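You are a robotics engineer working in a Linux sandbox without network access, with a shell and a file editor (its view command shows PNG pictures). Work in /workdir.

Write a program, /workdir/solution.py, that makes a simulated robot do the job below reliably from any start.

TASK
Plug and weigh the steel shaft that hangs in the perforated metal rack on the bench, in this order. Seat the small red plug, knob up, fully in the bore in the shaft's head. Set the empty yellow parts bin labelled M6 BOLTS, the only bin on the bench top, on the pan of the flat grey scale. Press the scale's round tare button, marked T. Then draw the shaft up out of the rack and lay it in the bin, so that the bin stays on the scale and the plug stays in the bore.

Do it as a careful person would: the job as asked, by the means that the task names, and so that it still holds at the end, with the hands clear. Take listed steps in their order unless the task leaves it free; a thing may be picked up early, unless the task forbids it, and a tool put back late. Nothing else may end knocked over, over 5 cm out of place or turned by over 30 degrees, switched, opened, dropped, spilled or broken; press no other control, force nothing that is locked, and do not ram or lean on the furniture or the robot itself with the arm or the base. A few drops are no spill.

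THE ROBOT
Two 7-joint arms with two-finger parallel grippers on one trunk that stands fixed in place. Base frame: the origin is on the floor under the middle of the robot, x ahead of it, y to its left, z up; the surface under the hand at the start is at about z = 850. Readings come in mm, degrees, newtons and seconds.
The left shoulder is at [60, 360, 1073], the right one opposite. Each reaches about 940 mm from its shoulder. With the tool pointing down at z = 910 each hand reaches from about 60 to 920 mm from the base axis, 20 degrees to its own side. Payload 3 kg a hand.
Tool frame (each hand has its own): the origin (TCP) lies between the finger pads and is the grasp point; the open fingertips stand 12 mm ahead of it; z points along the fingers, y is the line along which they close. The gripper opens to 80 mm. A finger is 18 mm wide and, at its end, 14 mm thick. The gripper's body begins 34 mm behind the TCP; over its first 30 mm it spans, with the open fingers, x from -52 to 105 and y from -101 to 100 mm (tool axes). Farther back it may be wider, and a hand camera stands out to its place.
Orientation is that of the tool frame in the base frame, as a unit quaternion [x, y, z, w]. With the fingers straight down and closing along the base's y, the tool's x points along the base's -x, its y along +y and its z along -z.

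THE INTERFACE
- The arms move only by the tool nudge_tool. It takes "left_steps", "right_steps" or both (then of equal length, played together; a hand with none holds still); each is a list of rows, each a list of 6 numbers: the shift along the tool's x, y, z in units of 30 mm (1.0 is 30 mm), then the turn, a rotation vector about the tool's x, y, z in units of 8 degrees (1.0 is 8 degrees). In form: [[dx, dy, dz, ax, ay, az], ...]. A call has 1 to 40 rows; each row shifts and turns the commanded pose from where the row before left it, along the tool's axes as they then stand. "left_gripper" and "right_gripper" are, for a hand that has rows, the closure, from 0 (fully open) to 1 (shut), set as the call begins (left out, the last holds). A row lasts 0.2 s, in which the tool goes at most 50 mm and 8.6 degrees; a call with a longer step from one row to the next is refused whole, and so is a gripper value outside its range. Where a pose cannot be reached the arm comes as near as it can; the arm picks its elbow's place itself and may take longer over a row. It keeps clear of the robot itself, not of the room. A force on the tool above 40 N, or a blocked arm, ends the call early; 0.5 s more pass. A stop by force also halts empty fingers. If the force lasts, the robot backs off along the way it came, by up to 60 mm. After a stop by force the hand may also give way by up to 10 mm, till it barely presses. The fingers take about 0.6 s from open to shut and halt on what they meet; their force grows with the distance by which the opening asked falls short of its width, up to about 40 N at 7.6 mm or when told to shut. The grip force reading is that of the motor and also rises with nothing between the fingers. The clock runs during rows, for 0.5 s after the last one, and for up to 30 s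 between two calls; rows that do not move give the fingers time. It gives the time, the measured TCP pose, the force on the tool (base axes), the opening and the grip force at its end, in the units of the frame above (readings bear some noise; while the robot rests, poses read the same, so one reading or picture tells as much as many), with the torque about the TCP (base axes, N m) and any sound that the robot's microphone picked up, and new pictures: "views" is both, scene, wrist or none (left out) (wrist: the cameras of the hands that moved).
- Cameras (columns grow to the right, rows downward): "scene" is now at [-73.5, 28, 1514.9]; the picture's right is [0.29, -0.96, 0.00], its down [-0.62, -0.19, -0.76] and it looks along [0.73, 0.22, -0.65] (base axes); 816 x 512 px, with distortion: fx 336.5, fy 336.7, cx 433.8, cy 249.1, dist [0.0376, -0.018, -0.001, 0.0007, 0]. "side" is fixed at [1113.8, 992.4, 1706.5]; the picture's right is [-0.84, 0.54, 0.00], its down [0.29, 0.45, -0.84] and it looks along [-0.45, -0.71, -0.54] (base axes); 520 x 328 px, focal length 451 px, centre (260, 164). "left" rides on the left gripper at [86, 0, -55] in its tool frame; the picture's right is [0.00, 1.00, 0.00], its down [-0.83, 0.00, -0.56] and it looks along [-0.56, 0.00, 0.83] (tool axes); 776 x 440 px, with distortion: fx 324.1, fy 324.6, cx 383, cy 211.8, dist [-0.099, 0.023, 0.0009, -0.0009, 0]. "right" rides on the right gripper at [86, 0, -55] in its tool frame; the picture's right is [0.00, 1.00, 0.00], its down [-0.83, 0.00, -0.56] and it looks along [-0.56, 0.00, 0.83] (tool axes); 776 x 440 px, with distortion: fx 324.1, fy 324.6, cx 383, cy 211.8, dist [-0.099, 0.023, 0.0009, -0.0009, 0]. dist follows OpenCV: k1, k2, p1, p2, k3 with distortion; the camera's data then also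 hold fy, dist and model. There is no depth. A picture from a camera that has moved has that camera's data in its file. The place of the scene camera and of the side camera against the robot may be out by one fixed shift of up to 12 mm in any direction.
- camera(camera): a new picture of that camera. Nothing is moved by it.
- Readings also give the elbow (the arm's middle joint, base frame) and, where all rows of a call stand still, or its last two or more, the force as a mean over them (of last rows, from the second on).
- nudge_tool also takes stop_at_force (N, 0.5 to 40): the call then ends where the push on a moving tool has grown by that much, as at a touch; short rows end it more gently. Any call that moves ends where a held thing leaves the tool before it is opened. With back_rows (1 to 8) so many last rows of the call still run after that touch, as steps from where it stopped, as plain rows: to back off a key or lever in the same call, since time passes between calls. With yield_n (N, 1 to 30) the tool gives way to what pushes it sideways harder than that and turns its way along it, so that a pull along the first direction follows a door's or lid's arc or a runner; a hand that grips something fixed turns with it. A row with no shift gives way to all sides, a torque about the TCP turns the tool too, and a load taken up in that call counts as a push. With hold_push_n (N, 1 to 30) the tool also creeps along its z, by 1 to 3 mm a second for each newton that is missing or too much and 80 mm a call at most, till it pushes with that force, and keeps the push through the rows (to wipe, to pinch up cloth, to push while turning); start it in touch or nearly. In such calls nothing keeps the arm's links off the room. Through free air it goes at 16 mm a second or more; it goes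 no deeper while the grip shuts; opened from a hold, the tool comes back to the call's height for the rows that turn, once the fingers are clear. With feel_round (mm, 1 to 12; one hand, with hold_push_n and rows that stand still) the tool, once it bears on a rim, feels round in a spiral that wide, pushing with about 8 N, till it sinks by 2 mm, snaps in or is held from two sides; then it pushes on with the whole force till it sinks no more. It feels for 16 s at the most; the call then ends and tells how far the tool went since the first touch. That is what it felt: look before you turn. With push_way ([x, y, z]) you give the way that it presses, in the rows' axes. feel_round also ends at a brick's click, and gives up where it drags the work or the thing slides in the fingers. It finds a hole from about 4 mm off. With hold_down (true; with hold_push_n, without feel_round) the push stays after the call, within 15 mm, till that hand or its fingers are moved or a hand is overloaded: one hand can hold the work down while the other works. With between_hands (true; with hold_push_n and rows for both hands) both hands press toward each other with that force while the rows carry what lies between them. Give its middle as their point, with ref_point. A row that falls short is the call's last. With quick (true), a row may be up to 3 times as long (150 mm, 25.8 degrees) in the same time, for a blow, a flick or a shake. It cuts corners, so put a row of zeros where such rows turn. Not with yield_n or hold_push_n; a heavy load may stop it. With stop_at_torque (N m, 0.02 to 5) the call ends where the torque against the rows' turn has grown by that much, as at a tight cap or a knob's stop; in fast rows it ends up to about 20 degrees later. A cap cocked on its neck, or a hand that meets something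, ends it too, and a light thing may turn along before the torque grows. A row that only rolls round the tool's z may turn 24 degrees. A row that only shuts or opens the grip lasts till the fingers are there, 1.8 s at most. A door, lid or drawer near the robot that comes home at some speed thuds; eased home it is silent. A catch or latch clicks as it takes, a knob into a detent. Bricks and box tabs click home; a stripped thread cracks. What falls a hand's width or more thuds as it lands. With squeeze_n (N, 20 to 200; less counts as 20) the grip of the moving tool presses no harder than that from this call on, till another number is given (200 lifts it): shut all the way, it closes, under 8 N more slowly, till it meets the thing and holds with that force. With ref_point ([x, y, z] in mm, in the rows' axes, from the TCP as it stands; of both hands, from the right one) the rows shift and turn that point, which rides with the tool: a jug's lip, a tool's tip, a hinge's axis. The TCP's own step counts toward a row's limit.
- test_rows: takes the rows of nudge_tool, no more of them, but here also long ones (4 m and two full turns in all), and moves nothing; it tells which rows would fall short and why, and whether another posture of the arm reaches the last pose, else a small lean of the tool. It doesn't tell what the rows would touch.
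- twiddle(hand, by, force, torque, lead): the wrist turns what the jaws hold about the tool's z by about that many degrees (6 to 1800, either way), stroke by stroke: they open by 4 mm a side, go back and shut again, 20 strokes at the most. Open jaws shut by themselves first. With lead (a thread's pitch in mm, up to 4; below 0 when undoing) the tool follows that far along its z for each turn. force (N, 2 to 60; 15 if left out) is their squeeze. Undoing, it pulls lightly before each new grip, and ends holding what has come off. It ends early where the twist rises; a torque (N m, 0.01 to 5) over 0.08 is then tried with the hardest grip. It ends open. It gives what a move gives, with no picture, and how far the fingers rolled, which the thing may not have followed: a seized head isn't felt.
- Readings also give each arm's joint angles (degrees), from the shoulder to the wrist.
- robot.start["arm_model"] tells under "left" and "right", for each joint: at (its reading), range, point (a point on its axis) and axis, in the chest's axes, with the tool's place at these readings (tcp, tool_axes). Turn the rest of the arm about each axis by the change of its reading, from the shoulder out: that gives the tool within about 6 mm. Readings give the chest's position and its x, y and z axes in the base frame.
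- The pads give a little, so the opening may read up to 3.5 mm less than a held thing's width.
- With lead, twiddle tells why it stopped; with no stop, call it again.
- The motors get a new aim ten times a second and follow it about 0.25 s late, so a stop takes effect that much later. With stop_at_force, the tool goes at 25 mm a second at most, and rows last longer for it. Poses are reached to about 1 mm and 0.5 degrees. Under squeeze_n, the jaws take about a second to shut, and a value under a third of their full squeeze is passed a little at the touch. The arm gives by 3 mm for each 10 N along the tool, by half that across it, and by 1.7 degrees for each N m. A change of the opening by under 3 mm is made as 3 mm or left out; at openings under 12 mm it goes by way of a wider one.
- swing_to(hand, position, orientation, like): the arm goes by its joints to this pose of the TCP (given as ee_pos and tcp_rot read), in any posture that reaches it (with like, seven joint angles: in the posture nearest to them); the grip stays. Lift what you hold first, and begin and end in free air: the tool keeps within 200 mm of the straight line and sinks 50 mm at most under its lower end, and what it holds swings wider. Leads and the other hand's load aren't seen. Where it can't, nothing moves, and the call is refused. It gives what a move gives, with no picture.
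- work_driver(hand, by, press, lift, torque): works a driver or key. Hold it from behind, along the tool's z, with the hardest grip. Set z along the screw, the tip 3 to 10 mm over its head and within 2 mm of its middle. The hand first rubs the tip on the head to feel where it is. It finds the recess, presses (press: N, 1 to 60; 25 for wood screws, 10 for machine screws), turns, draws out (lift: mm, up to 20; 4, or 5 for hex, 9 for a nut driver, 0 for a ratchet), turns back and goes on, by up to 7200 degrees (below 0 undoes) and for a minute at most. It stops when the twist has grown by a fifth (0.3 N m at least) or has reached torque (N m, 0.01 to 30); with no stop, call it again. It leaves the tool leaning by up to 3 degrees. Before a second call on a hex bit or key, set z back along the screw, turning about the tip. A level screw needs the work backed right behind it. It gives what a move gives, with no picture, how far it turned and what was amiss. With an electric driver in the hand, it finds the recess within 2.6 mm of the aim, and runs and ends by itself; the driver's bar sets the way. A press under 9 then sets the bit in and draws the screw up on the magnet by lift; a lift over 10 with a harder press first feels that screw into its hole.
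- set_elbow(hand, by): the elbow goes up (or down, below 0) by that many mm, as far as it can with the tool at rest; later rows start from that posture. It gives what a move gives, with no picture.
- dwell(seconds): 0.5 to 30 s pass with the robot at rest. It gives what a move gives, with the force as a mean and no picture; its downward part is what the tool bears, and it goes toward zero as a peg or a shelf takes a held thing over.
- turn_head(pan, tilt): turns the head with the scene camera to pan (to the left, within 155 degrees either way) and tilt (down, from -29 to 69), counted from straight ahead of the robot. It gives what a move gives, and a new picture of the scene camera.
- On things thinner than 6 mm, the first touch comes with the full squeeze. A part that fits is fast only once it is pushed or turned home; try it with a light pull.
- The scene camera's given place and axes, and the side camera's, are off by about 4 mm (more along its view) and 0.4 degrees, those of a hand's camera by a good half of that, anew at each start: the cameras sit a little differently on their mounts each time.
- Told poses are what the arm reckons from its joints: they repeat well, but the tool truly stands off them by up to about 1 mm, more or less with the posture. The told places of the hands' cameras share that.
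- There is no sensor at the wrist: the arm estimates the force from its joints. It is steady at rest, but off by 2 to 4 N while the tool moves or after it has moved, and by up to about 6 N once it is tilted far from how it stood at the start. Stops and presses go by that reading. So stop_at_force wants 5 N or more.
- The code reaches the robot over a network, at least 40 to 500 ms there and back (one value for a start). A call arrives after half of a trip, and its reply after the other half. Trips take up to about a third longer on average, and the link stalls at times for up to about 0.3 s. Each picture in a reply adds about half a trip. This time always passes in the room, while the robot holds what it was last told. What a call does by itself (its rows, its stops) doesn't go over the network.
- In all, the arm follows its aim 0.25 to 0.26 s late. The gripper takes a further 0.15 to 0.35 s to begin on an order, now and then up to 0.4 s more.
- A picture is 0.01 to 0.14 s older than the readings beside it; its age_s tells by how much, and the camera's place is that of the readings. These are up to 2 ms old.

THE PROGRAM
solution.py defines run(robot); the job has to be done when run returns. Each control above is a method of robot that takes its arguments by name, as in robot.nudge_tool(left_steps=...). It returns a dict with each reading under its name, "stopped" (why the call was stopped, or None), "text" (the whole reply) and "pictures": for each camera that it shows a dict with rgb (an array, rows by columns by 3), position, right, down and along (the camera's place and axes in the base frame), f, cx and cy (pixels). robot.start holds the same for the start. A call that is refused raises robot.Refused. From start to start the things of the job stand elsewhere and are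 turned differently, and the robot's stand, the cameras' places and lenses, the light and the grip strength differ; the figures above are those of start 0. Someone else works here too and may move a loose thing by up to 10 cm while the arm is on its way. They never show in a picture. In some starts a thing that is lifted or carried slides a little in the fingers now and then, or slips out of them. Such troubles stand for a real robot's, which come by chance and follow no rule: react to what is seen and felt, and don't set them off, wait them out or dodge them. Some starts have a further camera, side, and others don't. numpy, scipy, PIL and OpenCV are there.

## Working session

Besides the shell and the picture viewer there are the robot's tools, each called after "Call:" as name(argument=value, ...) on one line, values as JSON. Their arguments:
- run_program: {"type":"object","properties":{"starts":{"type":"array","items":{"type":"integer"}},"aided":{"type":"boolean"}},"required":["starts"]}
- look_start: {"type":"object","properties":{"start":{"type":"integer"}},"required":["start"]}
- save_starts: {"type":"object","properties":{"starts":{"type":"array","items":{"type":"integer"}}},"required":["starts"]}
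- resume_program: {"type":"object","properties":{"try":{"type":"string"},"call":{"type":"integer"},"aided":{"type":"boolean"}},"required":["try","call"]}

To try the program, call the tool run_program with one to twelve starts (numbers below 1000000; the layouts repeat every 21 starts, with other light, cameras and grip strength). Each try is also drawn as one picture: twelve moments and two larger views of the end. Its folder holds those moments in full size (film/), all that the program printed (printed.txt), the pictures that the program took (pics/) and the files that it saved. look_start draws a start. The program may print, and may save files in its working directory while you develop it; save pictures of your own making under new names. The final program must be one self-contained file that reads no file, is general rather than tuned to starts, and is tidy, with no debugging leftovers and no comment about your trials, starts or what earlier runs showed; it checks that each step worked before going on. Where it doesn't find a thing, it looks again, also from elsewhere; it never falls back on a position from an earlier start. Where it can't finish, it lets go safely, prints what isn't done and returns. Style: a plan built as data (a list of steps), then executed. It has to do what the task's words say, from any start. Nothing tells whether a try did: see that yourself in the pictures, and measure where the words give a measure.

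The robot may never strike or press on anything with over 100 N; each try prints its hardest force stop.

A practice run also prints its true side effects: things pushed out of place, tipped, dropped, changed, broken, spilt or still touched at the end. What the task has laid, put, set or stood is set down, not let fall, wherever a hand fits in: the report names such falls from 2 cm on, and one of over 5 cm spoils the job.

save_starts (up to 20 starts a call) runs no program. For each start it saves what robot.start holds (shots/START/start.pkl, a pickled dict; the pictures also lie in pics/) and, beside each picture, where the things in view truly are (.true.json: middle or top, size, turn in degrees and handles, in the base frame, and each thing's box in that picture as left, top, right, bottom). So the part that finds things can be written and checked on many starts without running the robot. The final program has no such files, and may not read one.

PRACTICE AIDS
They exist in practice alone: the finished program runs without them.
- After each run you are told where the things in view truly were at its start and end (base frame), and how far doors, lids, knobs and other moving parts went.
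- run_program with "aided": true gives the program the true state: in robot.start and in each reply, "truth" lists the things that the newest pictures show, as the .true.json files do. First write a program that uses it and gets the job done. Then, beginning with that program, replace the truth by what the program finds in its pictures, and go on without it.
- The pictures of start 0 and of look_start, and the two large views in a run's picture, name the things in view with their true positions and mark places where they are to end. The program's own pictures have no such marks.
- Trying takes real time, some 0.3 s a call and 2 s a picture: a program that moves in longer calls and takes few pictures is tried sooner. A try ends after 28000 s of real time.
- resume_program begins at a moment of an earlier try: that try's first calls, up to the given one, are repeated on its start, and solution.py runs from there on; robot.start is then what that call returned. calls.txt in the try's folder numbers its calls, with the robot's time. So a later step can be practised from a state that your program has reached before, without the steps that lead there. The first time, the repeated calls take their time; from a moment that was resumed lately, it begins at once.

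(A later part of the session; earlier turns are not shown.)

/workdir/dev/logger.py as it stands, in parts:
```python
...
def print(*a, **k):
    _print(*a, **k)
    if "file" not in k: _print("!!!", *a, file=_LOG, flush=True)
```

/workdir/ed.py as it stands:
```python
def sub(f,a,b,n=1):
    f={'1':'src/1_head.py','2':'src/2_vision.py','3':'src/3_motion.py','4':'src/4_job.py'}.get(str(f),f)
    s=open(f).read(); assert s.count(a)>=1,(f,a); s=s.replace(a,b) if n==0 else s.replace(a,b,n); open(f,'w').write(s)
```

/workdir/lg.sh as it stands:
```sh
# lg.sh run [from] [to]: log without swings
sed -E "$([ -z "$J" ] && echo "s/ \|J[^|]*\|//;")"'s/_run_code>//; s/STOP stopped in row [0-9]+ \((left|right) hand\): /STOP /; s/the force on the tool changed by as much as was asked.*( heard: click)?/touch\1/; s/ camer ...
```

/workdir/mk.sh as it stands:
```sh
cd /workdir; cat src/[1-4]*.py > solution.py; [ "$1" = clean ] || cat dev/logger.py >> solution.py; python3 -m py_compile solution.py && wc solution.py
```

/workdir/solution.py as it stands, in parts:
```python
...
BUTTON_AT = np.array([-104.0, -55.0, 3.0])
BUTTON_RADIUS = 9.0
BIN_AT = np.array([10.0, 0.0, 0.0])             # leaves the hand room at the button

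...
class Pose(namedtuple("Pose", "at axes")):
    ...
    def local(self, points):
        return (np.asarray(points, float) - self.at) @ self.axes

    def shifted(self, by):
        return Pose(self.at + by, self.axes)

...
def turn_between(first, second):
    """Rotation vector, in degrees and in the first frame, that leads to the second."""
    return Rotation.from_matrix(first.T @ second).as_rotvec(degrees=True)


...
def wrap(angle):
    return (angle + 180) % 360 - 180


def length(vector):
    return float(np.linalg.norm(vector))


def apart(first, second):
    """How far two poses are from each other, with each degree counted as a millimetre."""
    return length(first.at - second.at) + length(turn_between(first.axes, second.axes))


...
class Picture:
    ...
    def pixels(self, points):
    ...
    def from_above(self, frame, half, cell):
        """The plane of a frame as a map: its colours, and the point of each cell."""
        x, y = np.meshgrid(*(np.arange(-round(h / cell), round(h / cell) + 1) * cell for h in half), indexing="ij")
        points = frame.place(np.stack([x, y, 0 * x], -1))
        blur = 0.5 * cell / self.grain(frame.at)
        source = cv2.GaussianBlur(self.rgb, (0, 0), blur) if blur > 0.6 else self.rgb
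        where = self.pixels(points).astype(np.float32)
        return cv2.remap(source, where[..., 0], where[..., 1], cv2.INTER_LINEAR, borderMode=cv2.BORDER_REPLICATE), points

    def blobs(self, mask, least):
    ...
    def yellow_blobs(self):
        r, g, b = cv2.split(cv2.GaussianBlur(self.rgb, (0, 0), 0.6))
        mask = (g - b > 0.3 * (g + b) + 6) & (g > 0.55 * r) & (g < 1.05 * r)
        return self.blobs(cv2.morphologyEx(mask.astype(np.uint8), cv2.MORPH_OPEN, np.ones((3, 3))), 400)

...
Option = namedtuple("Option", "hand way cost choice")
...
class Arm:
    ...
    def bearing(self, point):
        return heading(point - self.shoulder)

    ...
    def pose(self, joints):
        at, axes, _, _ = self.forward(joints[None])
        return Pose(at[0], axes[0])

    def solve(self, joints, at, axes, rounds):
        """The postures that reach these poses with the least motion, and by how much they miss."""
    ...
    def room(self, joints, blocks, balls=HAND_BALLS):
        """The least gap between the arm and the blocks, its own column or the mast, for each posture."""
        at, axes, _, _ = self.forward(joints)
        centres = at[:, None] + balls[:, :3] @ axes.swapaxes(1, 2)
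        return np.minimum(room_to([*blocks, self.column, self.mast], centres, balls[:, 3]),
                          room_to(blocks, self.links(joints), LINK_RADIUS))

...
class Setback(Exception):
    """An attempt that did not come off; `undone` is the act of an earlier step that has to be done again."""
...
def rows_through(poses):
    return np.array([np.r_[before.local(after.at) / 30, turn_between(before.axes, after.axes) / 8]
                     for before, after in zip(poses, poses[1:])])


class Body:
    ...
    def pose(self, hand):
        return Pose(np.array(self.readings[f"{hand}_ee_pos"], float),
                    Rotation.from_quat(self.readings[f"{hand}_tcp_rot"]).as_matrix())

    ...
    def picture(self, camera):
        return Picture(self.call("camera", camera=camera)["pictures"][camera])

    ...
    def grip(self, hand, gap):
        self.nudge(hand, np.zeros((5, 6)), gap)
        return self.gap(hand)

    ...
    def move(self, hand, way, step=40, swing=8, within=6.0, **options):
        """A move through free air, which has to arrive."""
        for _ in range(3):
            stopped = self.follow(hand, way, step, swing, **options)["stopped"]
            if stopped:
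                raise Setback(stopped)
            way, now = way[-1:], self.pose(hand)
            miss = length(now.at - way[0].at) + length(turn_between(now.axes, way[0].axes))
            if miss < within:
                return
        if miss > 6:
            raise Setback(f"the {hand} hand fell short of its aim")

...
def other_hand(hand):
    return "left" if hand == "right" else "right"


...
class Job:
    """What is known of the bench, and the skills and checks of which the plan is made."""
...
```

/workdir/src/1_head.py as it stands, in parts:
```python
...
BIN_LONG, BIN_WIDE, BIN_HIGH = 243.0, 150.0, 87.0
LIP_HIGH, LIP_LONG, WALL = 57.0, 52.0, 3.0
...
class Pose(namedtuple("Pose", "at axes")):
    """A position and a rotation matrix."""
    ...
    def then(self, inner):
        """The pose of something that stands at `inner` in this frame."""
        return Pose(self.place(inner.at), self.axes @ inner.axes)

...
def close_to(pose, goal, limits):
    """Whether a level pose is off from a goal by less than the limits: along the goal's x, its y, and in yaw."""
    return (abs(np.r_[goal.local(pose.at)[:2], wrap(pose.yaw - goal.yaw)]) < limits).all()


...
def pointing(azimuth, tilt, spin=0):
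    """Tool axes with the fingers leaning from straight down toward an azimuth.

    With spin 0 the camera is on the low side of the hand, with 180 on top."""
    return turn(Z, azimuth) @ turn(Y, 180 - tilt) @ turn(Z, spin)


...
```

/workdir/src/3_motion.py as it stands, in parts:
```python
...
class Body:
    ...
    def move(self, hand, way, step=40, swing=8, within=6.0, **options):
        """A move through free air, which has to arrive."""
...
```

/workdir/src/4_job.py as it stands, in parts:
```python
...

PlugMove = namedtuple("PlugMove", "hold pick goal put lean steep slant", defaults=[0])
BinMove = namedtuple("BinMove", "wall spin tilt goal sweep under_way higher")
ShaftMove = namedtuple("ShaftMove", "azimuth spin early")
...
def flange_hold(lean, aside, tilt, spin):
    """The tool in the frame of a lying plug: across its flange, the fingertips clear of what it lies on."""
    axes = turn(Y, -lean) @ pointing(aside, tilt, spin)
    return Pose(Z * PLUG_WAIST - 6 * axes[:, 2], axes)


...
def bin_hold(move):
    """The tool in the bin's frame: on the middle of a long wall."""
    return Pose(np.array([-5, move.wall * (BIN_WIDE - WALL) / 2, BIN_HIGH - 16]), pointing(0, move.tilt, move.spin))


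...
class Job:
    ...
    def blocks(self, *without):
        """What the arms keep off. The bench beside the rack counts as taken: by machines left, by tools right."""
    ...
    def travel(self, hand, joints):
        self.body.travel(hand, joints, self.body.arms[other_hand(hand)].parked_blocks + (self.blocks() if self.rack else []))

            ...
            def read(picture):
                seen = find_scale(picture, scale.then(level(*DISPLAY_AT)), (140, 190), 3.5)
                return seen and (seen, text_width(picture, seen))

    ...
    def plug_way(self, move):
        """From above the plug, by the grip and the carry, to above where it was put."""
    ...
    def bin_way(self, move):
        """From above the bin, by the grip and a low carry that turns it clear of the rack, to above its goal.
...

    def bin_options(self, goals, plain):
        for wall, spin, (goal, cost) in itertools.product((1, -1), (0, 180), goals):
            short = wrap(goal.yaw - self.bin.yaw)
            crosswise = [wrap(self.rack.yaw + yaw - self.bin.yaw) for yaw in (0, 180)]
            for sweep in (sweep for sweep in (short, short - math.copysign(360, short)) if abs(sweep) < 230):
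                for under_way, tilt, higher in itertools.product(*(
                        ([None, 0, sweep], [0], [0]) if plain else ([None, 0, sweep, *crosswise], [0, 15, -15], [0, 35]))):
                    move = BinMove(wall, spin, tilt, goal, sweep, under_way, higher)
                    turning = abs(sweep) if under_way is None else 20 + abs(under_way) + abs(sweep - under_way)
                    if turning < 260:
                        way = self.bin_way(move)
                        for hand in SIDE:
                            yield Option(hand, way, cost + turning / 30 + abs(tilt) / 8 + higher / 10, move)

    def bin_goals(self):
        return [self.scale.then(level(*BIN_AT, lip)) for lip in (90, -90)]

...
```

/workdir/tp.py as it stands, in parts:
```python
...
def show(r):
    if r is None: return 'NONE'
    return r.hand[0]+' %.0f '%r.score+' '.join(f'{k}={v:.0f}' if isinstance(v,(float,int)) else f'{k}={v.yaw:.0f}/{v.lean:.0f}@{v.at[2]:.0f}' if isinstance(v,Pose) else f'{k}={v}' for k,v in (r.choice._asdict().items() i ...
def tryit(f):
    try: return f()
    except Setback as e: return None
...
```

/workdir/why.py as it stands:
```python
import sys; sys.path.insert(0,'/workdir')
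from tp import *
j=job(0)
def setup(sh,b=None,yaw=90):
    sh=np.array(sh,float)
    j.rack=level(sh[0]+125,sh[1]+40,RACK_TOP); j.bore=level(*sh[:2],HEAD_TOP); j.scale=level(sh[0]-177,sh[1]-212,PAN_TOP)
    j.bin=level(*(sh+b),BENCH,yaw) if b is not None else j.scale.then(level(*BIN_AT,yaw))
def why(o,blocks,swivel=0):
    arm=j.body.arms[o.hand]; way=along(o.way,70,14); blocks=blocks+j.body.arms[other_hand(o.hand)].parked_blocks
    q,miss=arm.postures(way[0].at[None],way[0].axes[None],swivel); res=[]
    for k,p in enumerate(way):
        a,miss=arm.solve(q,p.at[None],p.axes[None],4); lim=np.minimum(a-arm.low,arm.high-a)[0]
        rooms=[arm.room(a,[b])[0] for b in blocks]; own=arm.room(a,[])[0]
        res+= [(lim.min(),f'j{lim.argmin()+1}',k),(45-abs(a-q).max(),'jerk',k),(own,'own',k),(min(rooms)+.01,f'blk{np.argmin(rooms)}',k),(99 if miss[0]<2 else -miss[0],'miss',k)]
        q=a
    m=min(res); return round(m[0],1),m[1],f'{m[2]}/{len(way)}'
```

```bash
cd /workdir && cat > /tmp/e.py <<'EOF'
from ed import sub
sub(4,'''    """The tool in the bin's frame: on the middle of a long wall."""
    return Pose(np.array([-5, move.wall * (BIN_WIDE - WALL) / 2, BIN_HIGH - 16]), pointing(0, move.tilt, move.spin))
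''','''    """The tool in the bin's frame: on the middle of its left (1), right (-1) or back (0) wall."""
    at = [-5, move.wall * (BIN_WIDE - WALL) / 2] if move.wall else [(WALL - BIN_LONG) / 2, 0]
    return Pose(np.r_[at, BIN_HIGH - 16], pointing(0 if move.wall else 90, move.tilt, move.spin))
''')
sub(4,'''        for wall, spin, (goal, cost) in itertools.product((1, -1), (0, 180), goals):
''','''        for wall, spin, (goal, cost) in itertools.product((1, -1) if plain else (1, -1, 0), (0, 180), goals):
''')
sub(4,'''cost + turning / 30 + abs(tilt) / 8 + higher / 10, move)''','''cost + turning / 30 + abs(tilt) / 8 + higher / 10 + 8 * (wall == 0), move)''')
sub(4,'''not close_to(seen, self.bin, (40, 12, 6)):''','''not close_to(seen.then(bin_hold(move)), grip, (40, 12, 6)):''')
EOF
PYTHONPATH=. python3 /tmp/e.py; cat > /tmp/w.py <<'EOF'
exec(open('/workdir/why.py').read())
for sh,b,yaw in (([550,232],[-230,115],100),([550,232],[-237,119],95),([550,282],[-229,257],-68),([550,232],[-230,253],104),([550,232],[-219,263],-56),([550,-368],[-169,223],100),([550,-368],[-200,244],-161)):
    setup(sh,b,yaw)
    for k in range(3):
        t=time.time(); r=tryit(j.bin_route); print(sh,b,yaw,show(r),round(time.time()-t,1))
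        if not r: break
        j.bin=r.choice.goal
        if j.bin.at[2]>860: break
EOF
python3 /tmp/w.py
```

```text
[550, 232] [-230, 115] 100 r 24 wall=0 spin=180 tilt=0 goal=90/0@868 sweep=-10 under_way=None higher=0 7.1
[550, 232] [-237, 119] 95 r 24 wall=0 spin=180 tilt=0 goal=90/0@868 sweep=-5 under_way=None higher=0 7.1
[550, 282] [-229, 257] -68 l 15 wall=0 spin=0 tilt=-15 goal=-90/0@868 sweep=-22 under_way=-22 higher=0 6.1
[550, 232] [-230, 253] 104 r 16 wall=0 spin=180 tilt=-15 goal=90/0@868 sweep=-14 under_way=None higher=0 6.4
[550, 232] [-219, 263] -56 l 15 wall=0 spin=0 tilt=-15 goal=-90/0@868 sweep=-34 under_way=-34 higher=0 5.7
[550, -368] [-169, 223] 100 r 10 wall=0 spin=180 tilt=15 goal=90/0@868 sweep=-10 under_way=None higher=0 7.4
[550, -368] [-200, 244] -161 r 11 wall=1 spin=180 tilt=15 goal=90/0@868 sweep=-109 under_way=0 higher=0 5.2
```

```bash
cd /workdir && sh mk.sh && cat >> solution.py <<'EOF'

# ---- test hooks
_bo = Job.bin_options
Job.bin_options = lambda self, goals, plain: (o for o in _bo(self, goals, False) if o.choice.wall == 0 and (not plain or (o.choice.tilt == 0 and o.choice.higher == 0)))
_once = set()
_vp = Job.view_plug
def _view_plug(self):
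    _vp(self)
    if 'p' not in _once:
        _once.add('p'); self.plug = self.plug.shifted(np.array([-35.0, -85, 0])); print("hook: plug belief shifted")
Job.view_plug = _view_plug
_vb = Job.view_bin
def _view_bin(self, *a):
    _vb(self, *a)
    if 'b' not in _once:
        _once.add('b'); self.bin = self.bin.shifted(np.array([-15.0, 90, 0])); print("hook: bin belief shifted")
Job.view_bin = _view_bin
EOF
```

```text
 1555  9320 77728 solution.py
```

Call:
run_program(starts=[9,15,17,13])

```text
start 9: the program ran to its end; ended at 272 s after 153 calls; force stops 0; side effects: none; picture: runs/033_start9/film.png
truly, at the start (base frame, mm): red bore plug middle [335.0, -274.0, 867.0], turned 65.0 degrees; shaft bore at A4 top [550.0, 232.0, 999.0], turned -90.0 degrees; yellow parts bin middle [357.0, 329.0, 893.0], turned -163.0 degrees; kitchen scale pan top [373.0, 20.0, 868.0], turned -90.0 degrees; kitchen scale tare button middle [269.0, -35.0, 869.0], slid to -0.0 (shut 0.0, open 2.0); steel shaft middle [550.0, 232.0, 948.0], turned -16.0 degrees; clamp wedge bolt middle [720.0, 590.0, 1138.0], slid to 0.0 (shut 0.0, open 72.0); inspection stamp middle [805.0, -55.0, 887.0], turned -90.0 degrees; black jar lid middle [870.0, -130.0, 934.0], turned -90.0 degrees; kitchen scale middle [355.0, 20.0, 859.0], turned -90.0 degrees
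truly, at the end (base frame, mm): red bore plug middle [370.0, 117.0, 899.0], turned 179.0 degrees; shaft bore at A4 top [371.0, 76.0, 895.0], turned -4.0 degrees; yellow parts bin middle [381.0, 19.0, 911.0], turned 180.0 degrees; kitchen scale pan top [373.0, 20.0, 868.0], turned -90.0 degrees; kitchen scale tare button middle [269.0, -35.0, 869.0], slid to -0.0 (shut 0.0, open 2.0); steel shaft middle [372.0, 25.0, 890.0], turned 5.0 degrees
truly, parts that move: kitchen scale tare button slides from 0 (shut) to 2 (open) mm: -0 at the start, -0 to 1.7 on the way, -0 at the end; clamp wedge bolt slides from 0 (shut) to 72 (open) mm: 0 at the start, 0 to 0 on the way, 0 at the end; right bench drawer slides from 0 (shut) to 340 (open) mm: 0 at the start, 0 to 0 on the way, 0 at the end; left bench drawer slides from 0 (shut) to 340 (open) mm: 0 at the start, 0 to 0 on the way, 0 at the end; leak tester start button slides from 0 (shut) to 4 (open) mm: -0 at the start, -0 to -0 on the way, -0 at the end
hook: plug belief shifted
seat the plug in the shaft's bore: the left arm finds no way to its next posture
hook: bin belief shifted
set the bin on the scale: the bin is not where it was
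lay the shaft in the bin: the shaft is not in the hand
Done.

start 15: the program ran to its end; ended at 232 s after 124 calls; force stops 0; side effects: none; picture: runs/033_start15/film.png
truly, at the start (base frame, mm): red bore plug middle [378.0, -870.0, 867.0], turned -86.0 degrees; shaft bore at A4 top [550.0, -368.0, 999.0], turned -90.0 degrees; yellow parts bin middle [381.0, -145.0, 893.0], turned -170.0 degrees; kitchen scale pan top [373.0, -580.0, 868.0], turned -90.0 degrees; kitchen scale tare button middle [269.0, -635.0, 869.0], slid to -0.0 (shut 0.0, open 2.0); steel shaft middle [550.0, -368.0, 948.0], turned -16.0 degrees; clamp wedge bolt middle [720.0, -10.0, 1138.0], slid to 0.0 (shut 0.0, open 72.0); red sealing clamp middle [791.0, 100.0, 1232.0], turned to 100.0 degrees (shut 0.0, open 100.0); leak tester start button middle [510.0, 128.0, 886.0], slid to -0.0 (shut 0.0, open 4.0); laser marker door middle [590.0, 359.0, 1061.0], turned to 0.0 degrees (shut 0.0, open 115.0); leak tester power switch middle [507.0, 177.0, 879.0], turned to 0.0 degrees (shut 0.0, open 90.0); kitchen scale middle [355.0, -580.0, 859.0], turned -90.0 degrees
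truly, at the end (base frame, mm): red bore plug middle [368.0, -480.0, 900.0], turned 10.0 degrees; shaft bore at A4 top [368.0, -521.0, 895.0], turned -3.0 degrees; yellow parts bin middle [379.0, -581.0, 911.0], turned -179.0 degrees; kitchen scale pan top [373.0, -580.0, 868.0], turned -90.0 degrees; kitchen scale tare button middle [269.0, -635.0, 869.0], slid to -0.0 (shut 0.0, open 2.0); steel shaft middle [369.0, -571.0, 890.0], turned 7.0 degrees
truly, parts that move: kitchen scale tare button slides from 0 (shut) to 2 (open) mm: -0 at the start, -0 to 1.6 on the way, -0 at the end; clamp wedge bolt slides from 0 (shut) to 72 (open) mm: 0 at the start, 0 to 0 on the way, 0 at the end; red sealing clamp turns from 0 (shut) to 100 (open) degrees: 100 at the start, 100 to 100 on the way, 100 at the end; leak tester start button slides from 0 (shut) to 4 (open) mm: -0 at the start, -0 to -0 on the way, -0 at the end; laser marker door turns from 0 (shut) to 115 (open) degrees: 0 at the start, 0 to 0 on the way, 0 at the end; leak tester power switch turns from 0 (shut) to 90 (open) degrees: 0 at the start, 0 to 0 on the way, 0 at the end; right bench drawer slides from 0 (shut) to 340 (open) mm: 0 at the start, 0 to 0 on the way, 0 at the end; left bench drawer slides from 0 (shut) to 340 (open) mm: 0 at the start, 0 to 0 on the way, 0 at the end
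hook: plug belief shifted
seat the plug in the shaft's bore: the plug is not where it was
hook: bin belief shifted
set the bin on the scale: the bin is not where it was
Done.

start 17: the program ran to its end; ended at 372 s after 184 calls; force stops 0; side effects: none; picture: runs/033_start17/film.png
truly, at the start (base frame, mm): red bore plug middle [373.0, -395.0, 867.0], turned 55.0 degrees; shaft bore at A4 top [550.0, 32.0, 999.0], turned -90.0 degrees; yellow parts bin middle [349.0, 212.0, 893.0], turned -170.0 degrees; kitchen scale pan top [373.0, -180.0, 868.0], turned -90.0 degrees; kitchen scale tare button middle [269.0, -235.0, 869.0], slid to -0.0 (shut 0.0, open 2.0); steel shaft middle [550.0, 32.0, 948.0], turned -16.0 degrees; clamp wedge bolt middle [720.0, 390.0, 1138.0], slid to 0.0 (shut 0.0, open 72.0); red sealing clamp middle [791.0, 500.0, 1232.0], turned to 100.0 degrees (shut 0.0, open 100.0); black jar lid middle [870.0, -330.0, 934.0], turned -90.0 degrees; inspection stamp middle [805.0, -255.0, 887.0], turned -90.0 degrees; steel parts dish middle [710.0, -500.0, 871.0], turned -90.0 degrees; rust oil jar middle [870.0, -330.0, 894.0], turned -90.0 degrees
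truly, at the end (base frame, mm): red bore plug middle [372.0, -84.0, 899.0], turned -179.0 degrees; shaft bore at A4 top [372.0, -125.0, 895.0], turned 1.0 degrees; yellow parts bin middle [382.0, -179.0, 911.0], turned -179.0 degrees; kitchen scale pan top [373.0, -180.0, 868.0], turned -90.0 degrees; kitchen scale tare button middle [269.0, -235.0, 869.0], slid to -0.0 (shut 0.0, open 2.0); steel shaft middle [373.0, -175.0, 890.0], turned 28.0 degrees
truly, parts that move: kitchen scale tare button slides from 0 (shut) to 2 (open) mm: -0 at the start, -0 to 1.7 on the way, -0 at the end; clamp wedge bolt slides from 0 (shut) to 72 (open) mm: 0 at the start, 0 to 0 on the way, 0 at the end; red sealing clamp turns from 0 (shut) to 100 (open) degrees: 100 at the start, 100 to 100 on the way, 100 at the end; right bench drawer slides from 0 (shut) to 340 (open) mm: 0 at the start, 0 to 0 on the way, 0 at the end; leak tester start button slides from 0 (shut) to 4 (open) mm: -0 at the start, -0 to -0 on the way, -0 at the end; left bench drawer slides from 0 (shut) to 340 (open) mm: 0 at the start, 0 to 0 on the way, 0 at the end; leak tester power switch turns from 0 (shut) to 90 (open) degrees: 0 at the start, 0 to 0 on the way, 0 at the end
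hook: plug belief shifted
seat the plug in the shaft's bore: the plug is not where it was
hook: bin belief shifted
set the bin on the scale: the bin is not where it was
set the bin on the scale: the bin is not where it was
set the bin on the scale: the bin is not in the hand
set the bin on the scale: the bin is not in the hand
Done.

start 13: the program ran to its end; ended at 274 s after 143 calls; force stops 0; side effects: none; picture: runs/033_start13/film.png
truly, at the start (base frame, mm): red bore plug middle [581.0, -452.0, 867.0], turned 100.0 degrees; shaft bore at A4 top [750.0, -68.0, 999.0], turned -90.0 degrees; yellow parts bin middle [565.0, -41.0, 893.0], turned 3.0 degrees; kitchen scale pan top [573.0, -280.0, 868.0], turned -90.0 degrees; kitchen scale tare button middle [469.0, -335.0, 869.0], slid to -0.0 (shut 0.0, open 2.0); steel shaft middle [750.0, -68.0, 948.0], turned -16.0 degrees; kitchen scale middle [555.0, -280.0, 859.0], turned -90.0 degrees
truly, at the end (base frame, mm): red bore plug middle [575.0, -373.0, 899.0], turned 6.0 degrees; shaft bore at A4 top [575.0, -333.0, 895.0], turned -180.0 degrees; yellow parts bin middle [584.0, -278.0, 911.0], turned 0.0 degrees; kitchen scale pan top [573.0, -280.0, 868.0], turned -90.0 degrees; kitchen scale tare button middle [469.0, -335.0, 869.0], slid to -0.0 (shut 0.0, open 2.0); steel shaft middle [575.0, -282.0, 890.0], turned -153.0 degrees
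truly, parts that move: kitchen scale tare button slides from 0 (shut) to 2 (open) mm: -0 at the start, -0 to 1.6 on the way, -0 at the end; clamp wedge bolt slides from 0 (shut) to 72 (open) mm: 0 at the start, 0 to 0 on the way, 0 at the end; right bench drawer slides from 0 (shut) to 340 (open) mm: 0 at the start, 0 to 0 on the way, 0 at the end; leak tester start button slides from 0 (shut) to 4 (open) mm: -0 at the start, -0 to -0 on the way, -0 at the end; left bench drawer slides from 0 (shut) to 340 (open) mm: 0 at the start, 0 to 0 on the way, 0 at the end; leak tester power switch turns from 0 (shut) to 90 (open) degrees: 0 at the start, 0 to 0 on the way, 0 at the end
hook: plug belief shifted
seat the plug in the shaft's bore: the plug is not where it was
hook: bin belief shifted
set the bin on the scale: the bin is not where it was
Done.
```

```bash
cd /workdir && grep -n -B14 -A8 "finds no way" runs/033_start9/log.txt | cut -c1-190; echo; sh lg.sh 033_start17 50 125 | grep -v choose | cut -c1-150
```

```text
29- 18 t=32 seat_plug>sight_bore>picture camera {'camera': 'left'}
30-      find_bore -> [ 550.6  231.5 1038. ] yaw 0.0 (0.0s)
31- 19 t=35 seat_plug>sight_bore>rise l [ 551.3  233.  1156.3] F[-1.2  0.2  1.6] g79.9 |J73,-34,-47,135,-54,55,-117|
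32- 20 t=37 travel>swing>swing l [ 512.8  -83.5 1169.7] F[-3.6 -0.3  1. ] g79.9 dJ2
33-  REFUSED swing_to swing_to was refused: it found no way there; nothing moved
34- 22 t=40 travel>travel>swing l [ 362.   -78.2 1185.9] F[-3.4  1.3  0.1] g79.9 dJ2
35-  REFUSED swing_to swing_to was refused: it found no way there; nothing moved
36- 24 t=41 travel>travel>swing l [ 307.     8.2 1210.4] F[-1.4  0.9 -0.8] g79.9 dJ0
37- 25 t=43 travel>travel>swing l [ 261.5 -177.9 1159.2] F[-3.2  0.  -0.2] g79.9 dJ2
38-  REFUSED swing_to swing_to was refused: it found no way there; nothing moved
39- 27 t=46 travel>travel>swing l [ 164.9   51.5 1217.5] F[-1.   0.2 -2.4] g79.9 dJ0
40-  REFUSED swing_to swing_to was refused: it found no way there; nothing moved
41-  REFUSED swing_to swing_to was refused: it found no way there; nothing moved
42-  REFUSED swing_to swing_to was refused: it found no way there; nothing moved
43:!!! seat the plug in the shaft's bore: the left arm finds no way to its next posture
44- 31 t=49 travel>travel>swing r [ 265.  -312.8 1681.2] F[ 0.4  2.8 -0.5] g79.9 dJ1
45- 32 t=53 travel>travel>swing l [ 279.9 -301.8  994.9] F[-3.9  2.7 -1.8] g79.9 dJ9
46- 33 t=53 close_up>inspect>picture camera {'camera': 'left'}
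47-      find_loose_plug -> [ 335.3 -273.4  850. ] yaw -0.0 (0.1s)
48-      choose(168) -> ('left', 20, 'hold=-180/150@[ 0.   0.  35.9] pick=-42 goal=bore put=10 lean=0 steep=0 slant=0') (0.7s)
49- 34 t=56 travel>travel>swing l [ 550.3  231.9 1157.6] F[-2.6 -1.1  1.8] g79.9 dJ3
50- 35 t=56 sight_bore>begin>can_follow test ok
51- 36 t=58 seat_plug>sight_bore>move l [ 550.6  231.2 1087.3] F[-2.   1.4  0.9] g79.9 |J67,-26,-48,141,-55,41,-114|

 50 t=102 insert_plug>carry>move l [ 550.8   35.  1085.6] F[-1.4 -0.6  2. ] g10.8
 51 t=105 seat_plug>insert_plug>feel l [ 550.2   36.3 1071.4] F[ 0.8 -1.   3.5] g10.8 STOP touch
 52 t=107 seat_plug>insert_plug>press_along l [ 550.4   40.9 1066.5] F[-2.2 -4.7  4.2] g10.8
 53 t=111 seat_plug>insert_plug>press_along l [ 550.4   34.5 1058.1] F[-2.2 -2.3  5.3] g10.8
 54 t=112 seat_plug>insert_plug>feel l [ 550.6   33.6 1057.6] F[-1.  -0.8  2.3] g10.8 STOP touch
 55 t=115 seat_plug>release>grip l [ 550.6   34.6 1057.5] F[-1.5 -0.6  0.5] g49.8
 56 t=116 attempt>seat_plug>rise l [ 550.4   34.2 1087.3] F[-1.9  0.8  1.8] g49.8
 57 t=118 attempt>seat_plug>move l [ 551.1   30.2 1157.4] F[-1.7 -0.7  1.8] g49.8
 58 t=118 attempt>plug_is_seated>picture 'left'}
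        share 0.97/0.6
      find_seated_plug -> [ 549.4   30.5 1021.5] yaw 0.0 (0.1s)
 61 t=124 close_up>inspect>picture 'left'}
      find_scale -> [ 372.7 -180.   868. ] yaw 0.7 (0.6s)
      text_width -> 28.5 (0.0s)
 64 t=131 close_up>inspect>picture 'left'}
        share 0.93/0.65
      find_bin -> [350.1 212.4 850. ] yaw 100.0 (0.1s)
!!! hook: bin belief shifted
 68 t=144 place_bin>begin>can_follow test ok
 69 t=145 attempt>place_bin>move r [356.4 183.8 975.5] F[ 0.2  0.3 -0.5] g60.0
 70 t=145 attempt>place_bin>picture 'right'}
        share 0.54/0.55
      refit_bin -> None (0.0s)
!!! set the bin on the scale: the bin is not where it was
 71 t=148 attempt>make_safe>rise r [ 356.5  183.1 1098.9] F[-0.6 -0.5  0.8] g60.0
 76 t=158 close_up>inspect>picture 'left'}
      find_scale -> [ 372.7 -177.   868. ] yaw 0.7 (0.6s)
      text_width -> 28.5 (0.0s)
 79 t=163 close_up>inspect>picture 'left'}
        share 0.90/0.65
      find_bin -> [350.9 212.  850. ] yaw 100.0 (0.1s)
 82 t=171 place_bin>begin>can_follow test ok
 83 t=173 attempt>place_bin>move l [372.3  93.9 976.5] F[-0.8  1.  -0.3] g60.0
 84 t=173 attempt>place_bin>picture 'left'}
        share 0.51/0.55
      refit_bin -> None (0.0s)
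!!! set the bin on the scale: the bin is not where it was
 85 t=176 attempt>make_safe>rise l [ 372.1   94.1 1098.1] F[-1.5  0.9  0.6] g60.0
 87 t=178 close_up>inspect>picture 'left'}
      find_scale -> [ 372.7 -177.   868. ] yaw 0.7 (0.6s)
      text_width -> 28.5 (0.0s)
 90 t=183 close_up>inspect>picture 'left'}
        share 0.93/0.65
      find_bin -> [350.3 212.4 850. ] yaw 100.0 (0.1s)
 93 t=191 place_bin>begin>can_follow test ok
 94 t=193 attempt>place_bin>move l [370.8  94.6 976.3] F[-2.6  0.5  0.1] g60.0
 95 t=193 attempt>place_bin>picture 'left'}
        share 0.56/0.55
      refit_bin -> [352.9 213.1 850. ] yaw 100.2 (0.0s)
 96 t=195 attempt>place_bin>move l [370.4  93.9 955.3] F[-1.5  0.   0.6] g60.0
 97 t=197 attempt>place_bin>feel l [371.4  93.9 921.5] F[-1.7 -0.8 -0.1] g60.0
 98 t=200 place_bin>grasp>grip l [371.4  94.  921.6] F[-1.4 -0.2 -0.4] g2.8
 99 t=202 place_bin>carry>move l [374.5 -15.6 954.4] F[-0.1  0.1  1.3] g0.0 STOP the held thing left the tool; the commanded pose is now the measured 
!!! set the bin on the scale: the bin is not in the hand
100 t=204 attempt>make_safe>rise l [ 373.9  -14.9 1084.1] F[0.  0.3 1. ] g0.0
102 t=206 close_up>inspect>picture 'left'}
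      find_scale -> [ 372.7 -177.   868. ] yaw 0.7 (0.6s)
      text_width -> 28.5 (0.0s)
105 t=211 close_up>inspect>picture 'left'}
        share 0.85/0.65
      find_bin -> [351.1 166.5 850. ] yaw 99.5 (0.1s)
108 t=219 place_bin>begin>can_follow test ok
109 t=222 attempt>place_bin>move l [370.7  47.5 976.5] F[-1.1 -0.4  1.3] g59.8
110 t=222 attempt>place_bin>picture 'left'}
        share 0.62/0.55
      refit_bin -> [352.5 165.5 850. ] yaw 99.4 (0.0s)
111 t=224 attempt>place_bin>move l [371.1  48.8 955.3] F[-0.9  1.   1.1] g59.8
112 t=226 attempt>place_bin>feel l [371.6  47.7 921.1] F[-1.8  0.2  1.5] g59.8
113 t=229 place_bin>grasp>grip l [371.6  47.7 921.2] F[-2.   0.2  1.1] g2.8
114 t=231 place_bin>carry>move l [372.3 -36.9 954.9] F[-1.4  1.5  0.5] g0.0 STOP the held thing left the tool; the commanded pose is now the measured 
!!! set the bin on the scale: the bin is not in the hand
115 t=233 attempt>make_safe>rise l [ 371.9  -36.2 1084.7] F[-0.1  1.2 -1. ] g0.0
117 t=235 close_up>inspect>picture 'left'}
      find_scale -> [ 372.7 -177.   868. ] yaw 0.7 (0.6s)
      text_width -> 28.0 (0.0s)
120 t=240 close_up>inspect>picture 'left'}
        share 0.84/0.65
      find_bin -> [349.9 155.1 850. ] yaw 100.0 (0.1s)
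123 t=248 place_bin>begin>can_follow test ok
124 t=250 attempt>place_bin>move l [370.9  36.2 976. ] F[-0.4 -0.5 -0.9] g59.8
125 t=250 attempt>place_bin>picture 'left'}
        share 0.62/0.55
      refit_bin -> [350.9 154.5 850. ] yaw 99.8 (0.0s)
```

```bash
cd /workdir && grep -h -B1 "refit_bin" runs/0{26,27,28,31,32}*/log.txt | grep share | awk '{print $2}' | cut -d/ -f1 | sort | uniq -c | tr '\n' ' '; echo; grep -h -B1 "refit_bin" runs/033*/log.txt | cut -c1-70 | grep -v '^--' | paste - -; ls runs/033_start17/pics | tr '\n' ' '; cat mont.py | head -20
```

```text
      2 0.70       1 0.72       1 0.75       2 0.76       1 0.77       2 0.78       3 0.79       4 0.80       3 0.81       4 0.82       4 0.83       3 0.84       3 0.85       5 0.86       4 0.87       2 0.88       3 0.89       2 0.90       5 0.91       1 0.93       1 0.96 
        share 0.50/0.55	      refit_bin -> None (0.0s)
        share 0.66/0.55	      refit_bin -> [568.9 -39.3 850. ] yaw -86.6 (0.0s)
        share 0.57/0.55	      refit_bin -> [ 384.8 -143.5  850. ] yaw 98.7 (0.0s)
        share 0.81/0.55	      refit_bin -> [ 386.5 -143.9  850. ] yaw 99.3 (0.0s)
        share 0.54/0.55	      refit_bin -> None (0.0s)
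        share 0.51/0.55	      refit_bin -> None (0.0s)
        share 0.56/0.55	      refit_bin -> [352.9 213.1 850. ] yaw 100.2 (0.0s)
        share 0.62/0.55	      refit_bin -> [352.5 165.5 850. ] yaw 99.4 (0.0s)
        share 0.62/0.55	      refit_bin -> [350.9 154.5 850. ] yaw 99.8 (0.0s)
        share 0.62/0.55	      refit_bin -> [357.6 328.5 850. ] yaw 106.9 (0.0s)
        share 0.69/0.55	      refit_bin -> [365.3 328.2 850. ] yaw 106.9 (0.0s)
000_left.json 000_left.png 000_right.json 000_right.png 000_scene.json 000_scene.png 000_side.json 000_side.png 004_scene.json 004_scene.png 007_left.json 007_left.png 011_left.json 011_left.png 017_right.json 017_right.png 026_left.json 026_left.png 033_left.json 033_left.png 041_right.json 041_right.png 050_left.json 050_left.png 056_left.json 056_left.png 065_left.json 065_left.png 077_left.json 077_left.png 081_left.json 081_left.png 085_left.json 085_left.png 092_right.json 092_right.png 099_left.json 099_left.png 103_left.json 103_left.png 109_left.json 109_left.png 112_left.json 112_left.png 116_left.json 116_left.png 122_left.json 122_left.png 130_left.json 130_left.png 133_left.json 133_left.png 139_left.json 139_left.png 147_left.json 147_left.png 150_left.json 150_left.png 156_left.json 156_left.png 172_right.json 172_right.png 174_right.json 174_right.png 189_left.json 189_left.png 191_left.json 191_left.png 196_left.json 196_left.png 216_right.json 216_right.png 217_right.json 217_right.png 220_right.json 220_right.png import sys, cv2, numpy as np
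def mont(files, out, cols, scale=1.0):
    ims=[cv2.imread(f) for f in files]
    h=max(i.shape[0] for i in ims); w=max(i.shape[1] for i in ims)
    rows=(len(ims)+cols-1)//cols
    M=np.zeros((rows*h,cols*w,3),np.uint8)
    for k,(i,f) in enumerate(zip(ims,files)):
        i=i.copy(); cv2.putText(i,f[-40:],(3,12),0,0.45,(0,255,0),1)
        M[k//cols*h:k//cols*h+i.shape[0],k%cols*w:k%cols*w+i.shape[1]]=i
    if scale!=1: M=cv2.resize(M,None,fx=scale,fy=scale,interpolation=cv2.INTER_AREA if scale<1 else cv2.INTER_CUBIC)
    cv2.imwrite(out,M)
if __name__=='__main__':
    mont(sys.argv[4:],sys.argv[1],int(sys.argv[2]),float(sys.argv[3]))
```

```bash
cd /workdir && P=runs/033_start17/pics; python3 mont.py /tmp/m.png 2 0.6 $P/092_right.png $P/109_left.png $P/122_left.png $P/139_left.png
```

```text
(no output)
```

View /tmp/m.png

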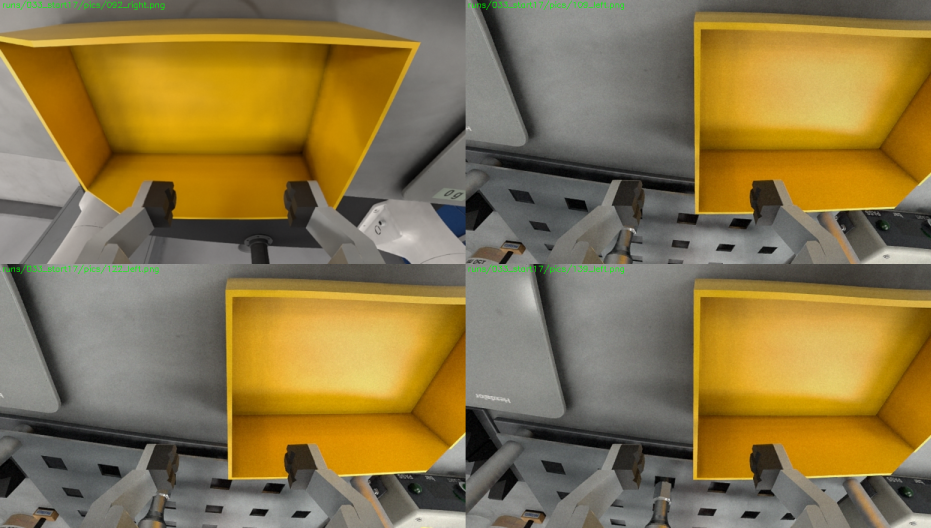

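```bash
cd /workdir && cat > /tmp/e.py <<'EOF'
from ed import sub
sub(2,'for blob in picture.yellow_blobs()[:1]], 0.55)','for blob in picture.yellow_blobs()[:1]], 0.4)')
EOF
PYTHONPATH=. python3 /tmp/e.py; sh mk.sh clean; python3 -m pyflakes solution.py 2>&1 | head; python3 - <<'EOF'
import ast,re,collections
s=open('/workdir/solution.py').read(); t=ast.parse(s)
names=set()
for n in ast.walk(t):
    if isinstance(n,(ast.FunctionDef,ast.ClassDef)): names.add(n.name)
    if isinstance(n,ast.Name) and isinstance(n.ctx,ast.Store): names.add(n.id)
    if isinstance(n,ast.Attribute) and isinstance(n.ctx,ast.Store): names.add(n.attr)
    if isinstance(n,ast.arg): names.add(n.arg)
    if isinstance(n,(ast.Import,ast.ImportFrom)): names|={a.asname or a.name for a in n.names}
print([n for n in names if len(re.findall(r'\b'+n+r'\b',s))<2])
# unused locals/args
for f in ast.walk(t):
    if isinstance(f,ast.FunctionDef):
        st={n.id for n in ast.walk(f) if isinstance(n,ast.Name) and isinstance(n.ctx,ast.Store)}|{a.arg for a in f.args.args}
        ld={n.id for n in ast.walk(f) if isinstance(n,ast.Name) and isinstance(n.ctx,ast.Load)}
        u=st-ld-{'_','self'}
        if u: print(f.name,u)
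EOF
for f in src/*.py; do awk -v f=$f 'length>120{print f":"NR": "$0}' $f; done
```

```text
 1482  8901 74486 solution.py
python3.13: No module named pyflakes
['run', 'BUTTON_RADIUS']
righting_moves {'_hand'}
fetching_moves {'_hand'}
src/2_vision.py:64:         return cv2.remap(source, where[..., 0], where[..., 1], cv2.INTER_LINEAR, borderMode=cv2.BORDER_REPLICATE), points
src/2_vision.py:139:         mean, square = (cv2.filter2D(np.float32(channel ** power), -1, np.float32(patch / patch.sum())) for power in (1, 2))
src/3_motion.py:45:         self.tool = chest.then(Pose(np.array(model["tcp"]), Rotation.from_matrix(np.transpose(model["tool_axes"])).as_matrix()))
src/3_motion.py:87:             change = (rates @ np.linalg.solve(rates.swapaxes(1, 2) @ rates + 1e-4 * np.eye(6), error[..., None]))[..., 0]
src/3_motion.py:143:         at, axes = (np.array([[way[min(k, len(way) - 1)][part] for way in ways] for k in range(count)]) for part in (0, 1))
src/3_motion.py:153:             spare[live] = np.min([spare[live], limits, 45 - jerk, self.room(after, blocks), np.where(miss < 2, 99, -1)], 0)
src/4_job.py:105:         self.body.travel(hand, joints, self.body.arms[other_hand(hand)].parked_blocks + (self.blocks() if self.rack else []))
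src/4_job.py:308:         return [grip.shifted(66 * Z + 34 * away), grip.shifted(34 * away), grip, lifted, *path, over, put, put.shifted(100 * Z)]
src/4_job.py:312:         start, end = (self.body.arms[hand].bearing(pose.at) for pose in (self.plug, self.bore if goal == "bore" else self.scale))
src/4_job.py:332:             yield (PlugMove(flange_hold(self.plug.lean, aside, tilt, spin), 0, goal, put, self.plug.lean, steep, 4 * (spin == 0)),
src/4_job.py:343:             options = [Option(hand, self.plug_way(move), cost, move) for hand in SIDE for move, cost in moves(hand, goal, steep)]
src/4_job.py:483:                         ([None, 0, sweep], [0], [0]) if plain else ([None, 0, sweep, *crosswise], [0, 15, -15], [0, 35]))):
src/4_job.py:489:                             yield Option(hand, way, cost + turning / 30 + abs(tilt) / 8 + higher / 10 + 8 * (wall == 0), move)
```

```bash
cd /workdir && cat > /tmp/e.py <<'EOF'
from ed import sub
sub(1,'BUTTON_RADIUS = 9.0\n','')
sub(2,'''        where = self.pixels(points).astype(np.float32)
        return cv2.remap(source, where[..., 0], where[..., 1], cv2.INTER_LINEAR, borderMode=cv2.BORDER_REPLICATE), points
''','''        columns, rows = cv2.split(self.pixels(points).astype(np.float32))
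        return cv2.remap(source, columns, rows, cv2.INTER_LINEAR, borderMode=cv2.BORDER_REPLICATE), points
''')
sub(2,'''        mean, square = (cv2.filter2D(np.float32(channel ** power), -1, np.float32(patch / patch.sum())) for power in (1, 2))
''','''        weights = np.float32(patch / patch.sum())
        mean, square = (cv2.filter2D(np.float32(channel ** power), -1, weights) for power in (1, 2))
''')
sub(3,'''        self.tool = chest.then(Pose(np.array(model["tcp"]), Rotation.from_matrix(np.transpose(model["tool_axes"])).as_matrix()))
''','''        tool_axes = Rotation.from_matrix(np.transpose(model["tool_axes"])).as_matrix()
        self.tool = chest.then(Pose(np.array(model["tcp"]), tool_axes))
''')
sub(3,'''            change = (rates @ np.linalg.solve(rates.swapaxes(1, 2) @ rates + 1e-4 * np.eye(6), error[..., None]))[..., 0]
''','''            damped = rates.swapaxes(1, 2) @ rates + 1e-4 * np.eye(6)
            change = (rates @ np.linalg.solve(damped, error[..., None]))[..., 0]
''')
sub(3,'''        at, axes = (np.array([[way[min(k, len(way) - 1)][part] for way in ways] for k in range(count)]) for part in (0, 1))
''','''        stations = [[way[min(k, len(way) - 1)] for way in ways] for k in range(count)]
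        at, axes = (np.array([[pose[part] for pose in poses] for poses in stations]) for part in (0, 1))
''')
sub(3,'''            spare[live] = np.min([spare[live], limits, 45 - jerk, self.room(after, blocks), np.where(miss < 2, 99, -1)], 0)
''','''            spare[live] = np.min([spare[live], limits, 45 - jerk, self.room(after, blocks)], 0)
            spare[live[miss >= 2]] = -1
''')
sub(3,'''    return np.array([np.r_[before.local(after.at) / 30, turn_between(before.axes, after.axes) / 8]
                     for before, after in zip(poses, poses[1:])])
''','''    return np.reshape([np.r_[before.local(after.at) / 30, turn_between(before.axes, after.axes) / 8]
                       for before, after in zip(poses, poses[1:])], (-1, 6))
''')
sub(3,'''            way, now = way[-1:], self.pose(hand)
            miss = length(now.at - way[0].at) + length(turn_between(now.axes, way[0].axes))
''','''            way = way[-1:]
            miss = apart(self.pose(hand), way[0])
''')
sub(4,'''        self.body.travel(hand, joints, self.body.arms[other_hand(hand)].parked_blocks + (self.blocks() if self.rack else []))
''','''        other = self.body.arms[other_hand(hand)]
        self.body.travel(hand, joints, other.parked_blocks + (self.blocks() if self.rack else []))
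''')
sub(4,'''        return [grip.shifted(66 * Z + 34 * away), grip.shifted(34 * away), grip, lifted, *path, over, put, put.shifted(100 * Z)]
''','''        near = grip.shifted(34 * away)
        return [near.shifted(66 * Z), near, grip, lifted, *path, over, put, put.shifted(100 * Z)]
''')
sub(4,'''        start, end = (self.body.arms[hand].bearing(pose.at) for pose in (self.plug, self.bore if goal == "bore" else self.scale))
''','''        arm = self.body.arms[hand]
        start, end = arm.bearing(self.plug.at), arm.bearing((self.bore if goal == "bore" else self.scale).at)
''')
sub(4,'''            yield (PlugMove(flange_hold(self.plug.lean, aside, tilt, spin), 0, goal, put, self.plug.lean, steep, 4 * (spin == 0)),
''','''            hold = flange_hold(self.plug.lean, aside, tilt, spin)
            yield (PlugMove(hold, 0, goal, put, self.plug.lean, steep, 4 * (spin == 0)),
''')
sub(4,'''            options = [Option(hand, self.plug_way(move), cost, move) for hand in SIDE for move, cost in moves(hand, goal, steep)]
''','''            options = [Option(hand, self.plug_way(move), cost, move)
                       for hand in SIDE for move, cost in moves(hand, goal, steep)]
''')
s=open('src/4_job.py').read()
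a=s.index('    def bin_options(self'); b=s.index('    def bin_goals(self')
s=s[:a]+'''    def bin_options(self, goals, plain):
        """The ways to bring the bin to one of some goals: the plain ones, or all."""
        walls, tilts, heights = ((1, -1), [0], [0]) if plain else ((1, -1, 0), (0, 15, -15), (0, 35))
        crosswise = [] if plain else [wrap(self.rack.yaw + yaw - self.bin.yaw) for yaw in (0, 180)]
        for wall, spin, tilt, higher, (goal, cost) in itertools.product(walls, (0, 180), tilts, heights, goals):
            short = wrap(goal.yaw - self.bin.yaw)
            cost += abs(tilt) / 8 + higher / 10 + 8 * (wall == 0)
            for sweep in (short, short - math.copysign(360, short)):
                for under_way in (None, 0, sweep, *crosswise):
                    turning = abs(sweep) if under_way is None else 20 + abs(under_way) + abs(sweep - under_way)
                    if abs(sweep) < 230 and turning < 260:
                        move = BinMove(wall, spin, tilt, goal, sweep, under_way, higher)
                        way = self.bin_way(move)
                        yield from (Option(hand, way, cost + turning / 30, move) for hand in SIDE)

'''+s[b:]
open('src/4_job.py','w').write(s)
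sub(4,'''PlugMove = namedtuple("PlugMove", "hold pick goal put lean steep slant", defaults=[0])
BinMove''','''# The choices in moving a thing; angles are headings or leans.
PlugMove = namedtuple("PlugMove", "hold pick goal put lean steep slant", defaults=[0])
BinMove''')
EOF
PYTHONPATH=. python3 /tmp/e.py; sh mk.sh; for f in src/*.py; do awk -v f=$f 'length>120{print f":"NR": "$0}' $f; done; python3 tp.py 1 9 15 4 | cut -c1-170
cat > dev/faults.py <<'EOF'

# ---- test hooks: reject a good hold once at chosen stages
_ch = Job.check_hold
_count = {}
_FAULTS = {}
def _check(self, hand, gaps, name):
    _ch(self, hand, gaps, name)
    if not _FAULTS:
        k = int(self.bore.at[0] > 675) + 2 * int(self.bore.at[1] > 150)
        _FAULTS.update([dict(plug={1}, bin={1}, shaft={1}), dict(plug={2}, bin={2}, shaft={2}),
                        dict(plug={5}, bin=set(), shaft={3, 8}), dict(plug={7}, bin=set(), shaft={6})][k])
    _count[name] = _count.get(name, 0) + 1
    if _count[name] in _FAULTS[name]:
        raise Setback(f"hook: fault {name} {_count[name]}")
Job.check_hold = _check
EOF
cat dev/faults.py >> solution.py
```

```text
 1566  9366 78034 solution.py
1 [ 550. -368.] PLUG r 10 hold=-180/165@35 pick=-132 goal=bore put=-51 lean=0 steep=0 slant=0 0.6s
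    LAY ['r 8 azimuth=29 spin=180 early=1', 'r 9 azimuth=-76 spin=180 early=1']
    BIN -161 r 11 wall=1 spin=180 tilt=15 goal=90/0@868 sweep=-109 under_way=0 higher=0 5.1s
    TARE r 2 
9 [550. 232.] PLUG l 19 hold=-180/150@36 pick=-17 goal=bore put=10 lean=0 steep=0 slant=0 0.8s
    LAY ['l 12 azimuth=15 spin=180 early=0', 'r 14 azimuth=5 spin=180 early=0']
    BIN 107 r 32 wall=1 spin=0 tilt=0 goal=90/0@868 sweep=-17 under_way=None higher=0 2.8s
    TARE l 10 
15 [ 550. -368.] PLUG r 14 hold=-180/165@35 pick=-138 goal=bore put=-51 lean=0 steep=0 slant=0 0.6s
    LAY ['r 8 azimuth=29 spin=180 early=1', 'r 9 azimuth=-76 spin=180 early=1']
    BIN 100 r 10 wall=0 spin=180 tilt=15 goal=90/0@868 sweep=-10 under_way=None higher=0 7.4s
    TARE r 2 
4 [900. 182.] PLUG r 19 hold=-180/150@36 pick=-27 goal=pan put=26 lean=0 steep=0 slant=0 2.2s
      then l 18 hold=-180/135@36 pick=-5 goal=bore put=-12 lean=0 steep=0 slant=0
    LAY ['l 11 azimuth=18 spin=180 early=0', 'NONE']
    BIN -85 l 18 wall=-1 spin=0 tilt=0 goal=0/0@850 sweep=85 under_way=None higher=0 5.3s
    BIN 0 l 27 wall=1 spin=180 tilt=0 goal=90/0@868 sweep=90 under_way=None higher=0 1.6s
    TARE l 20 
```

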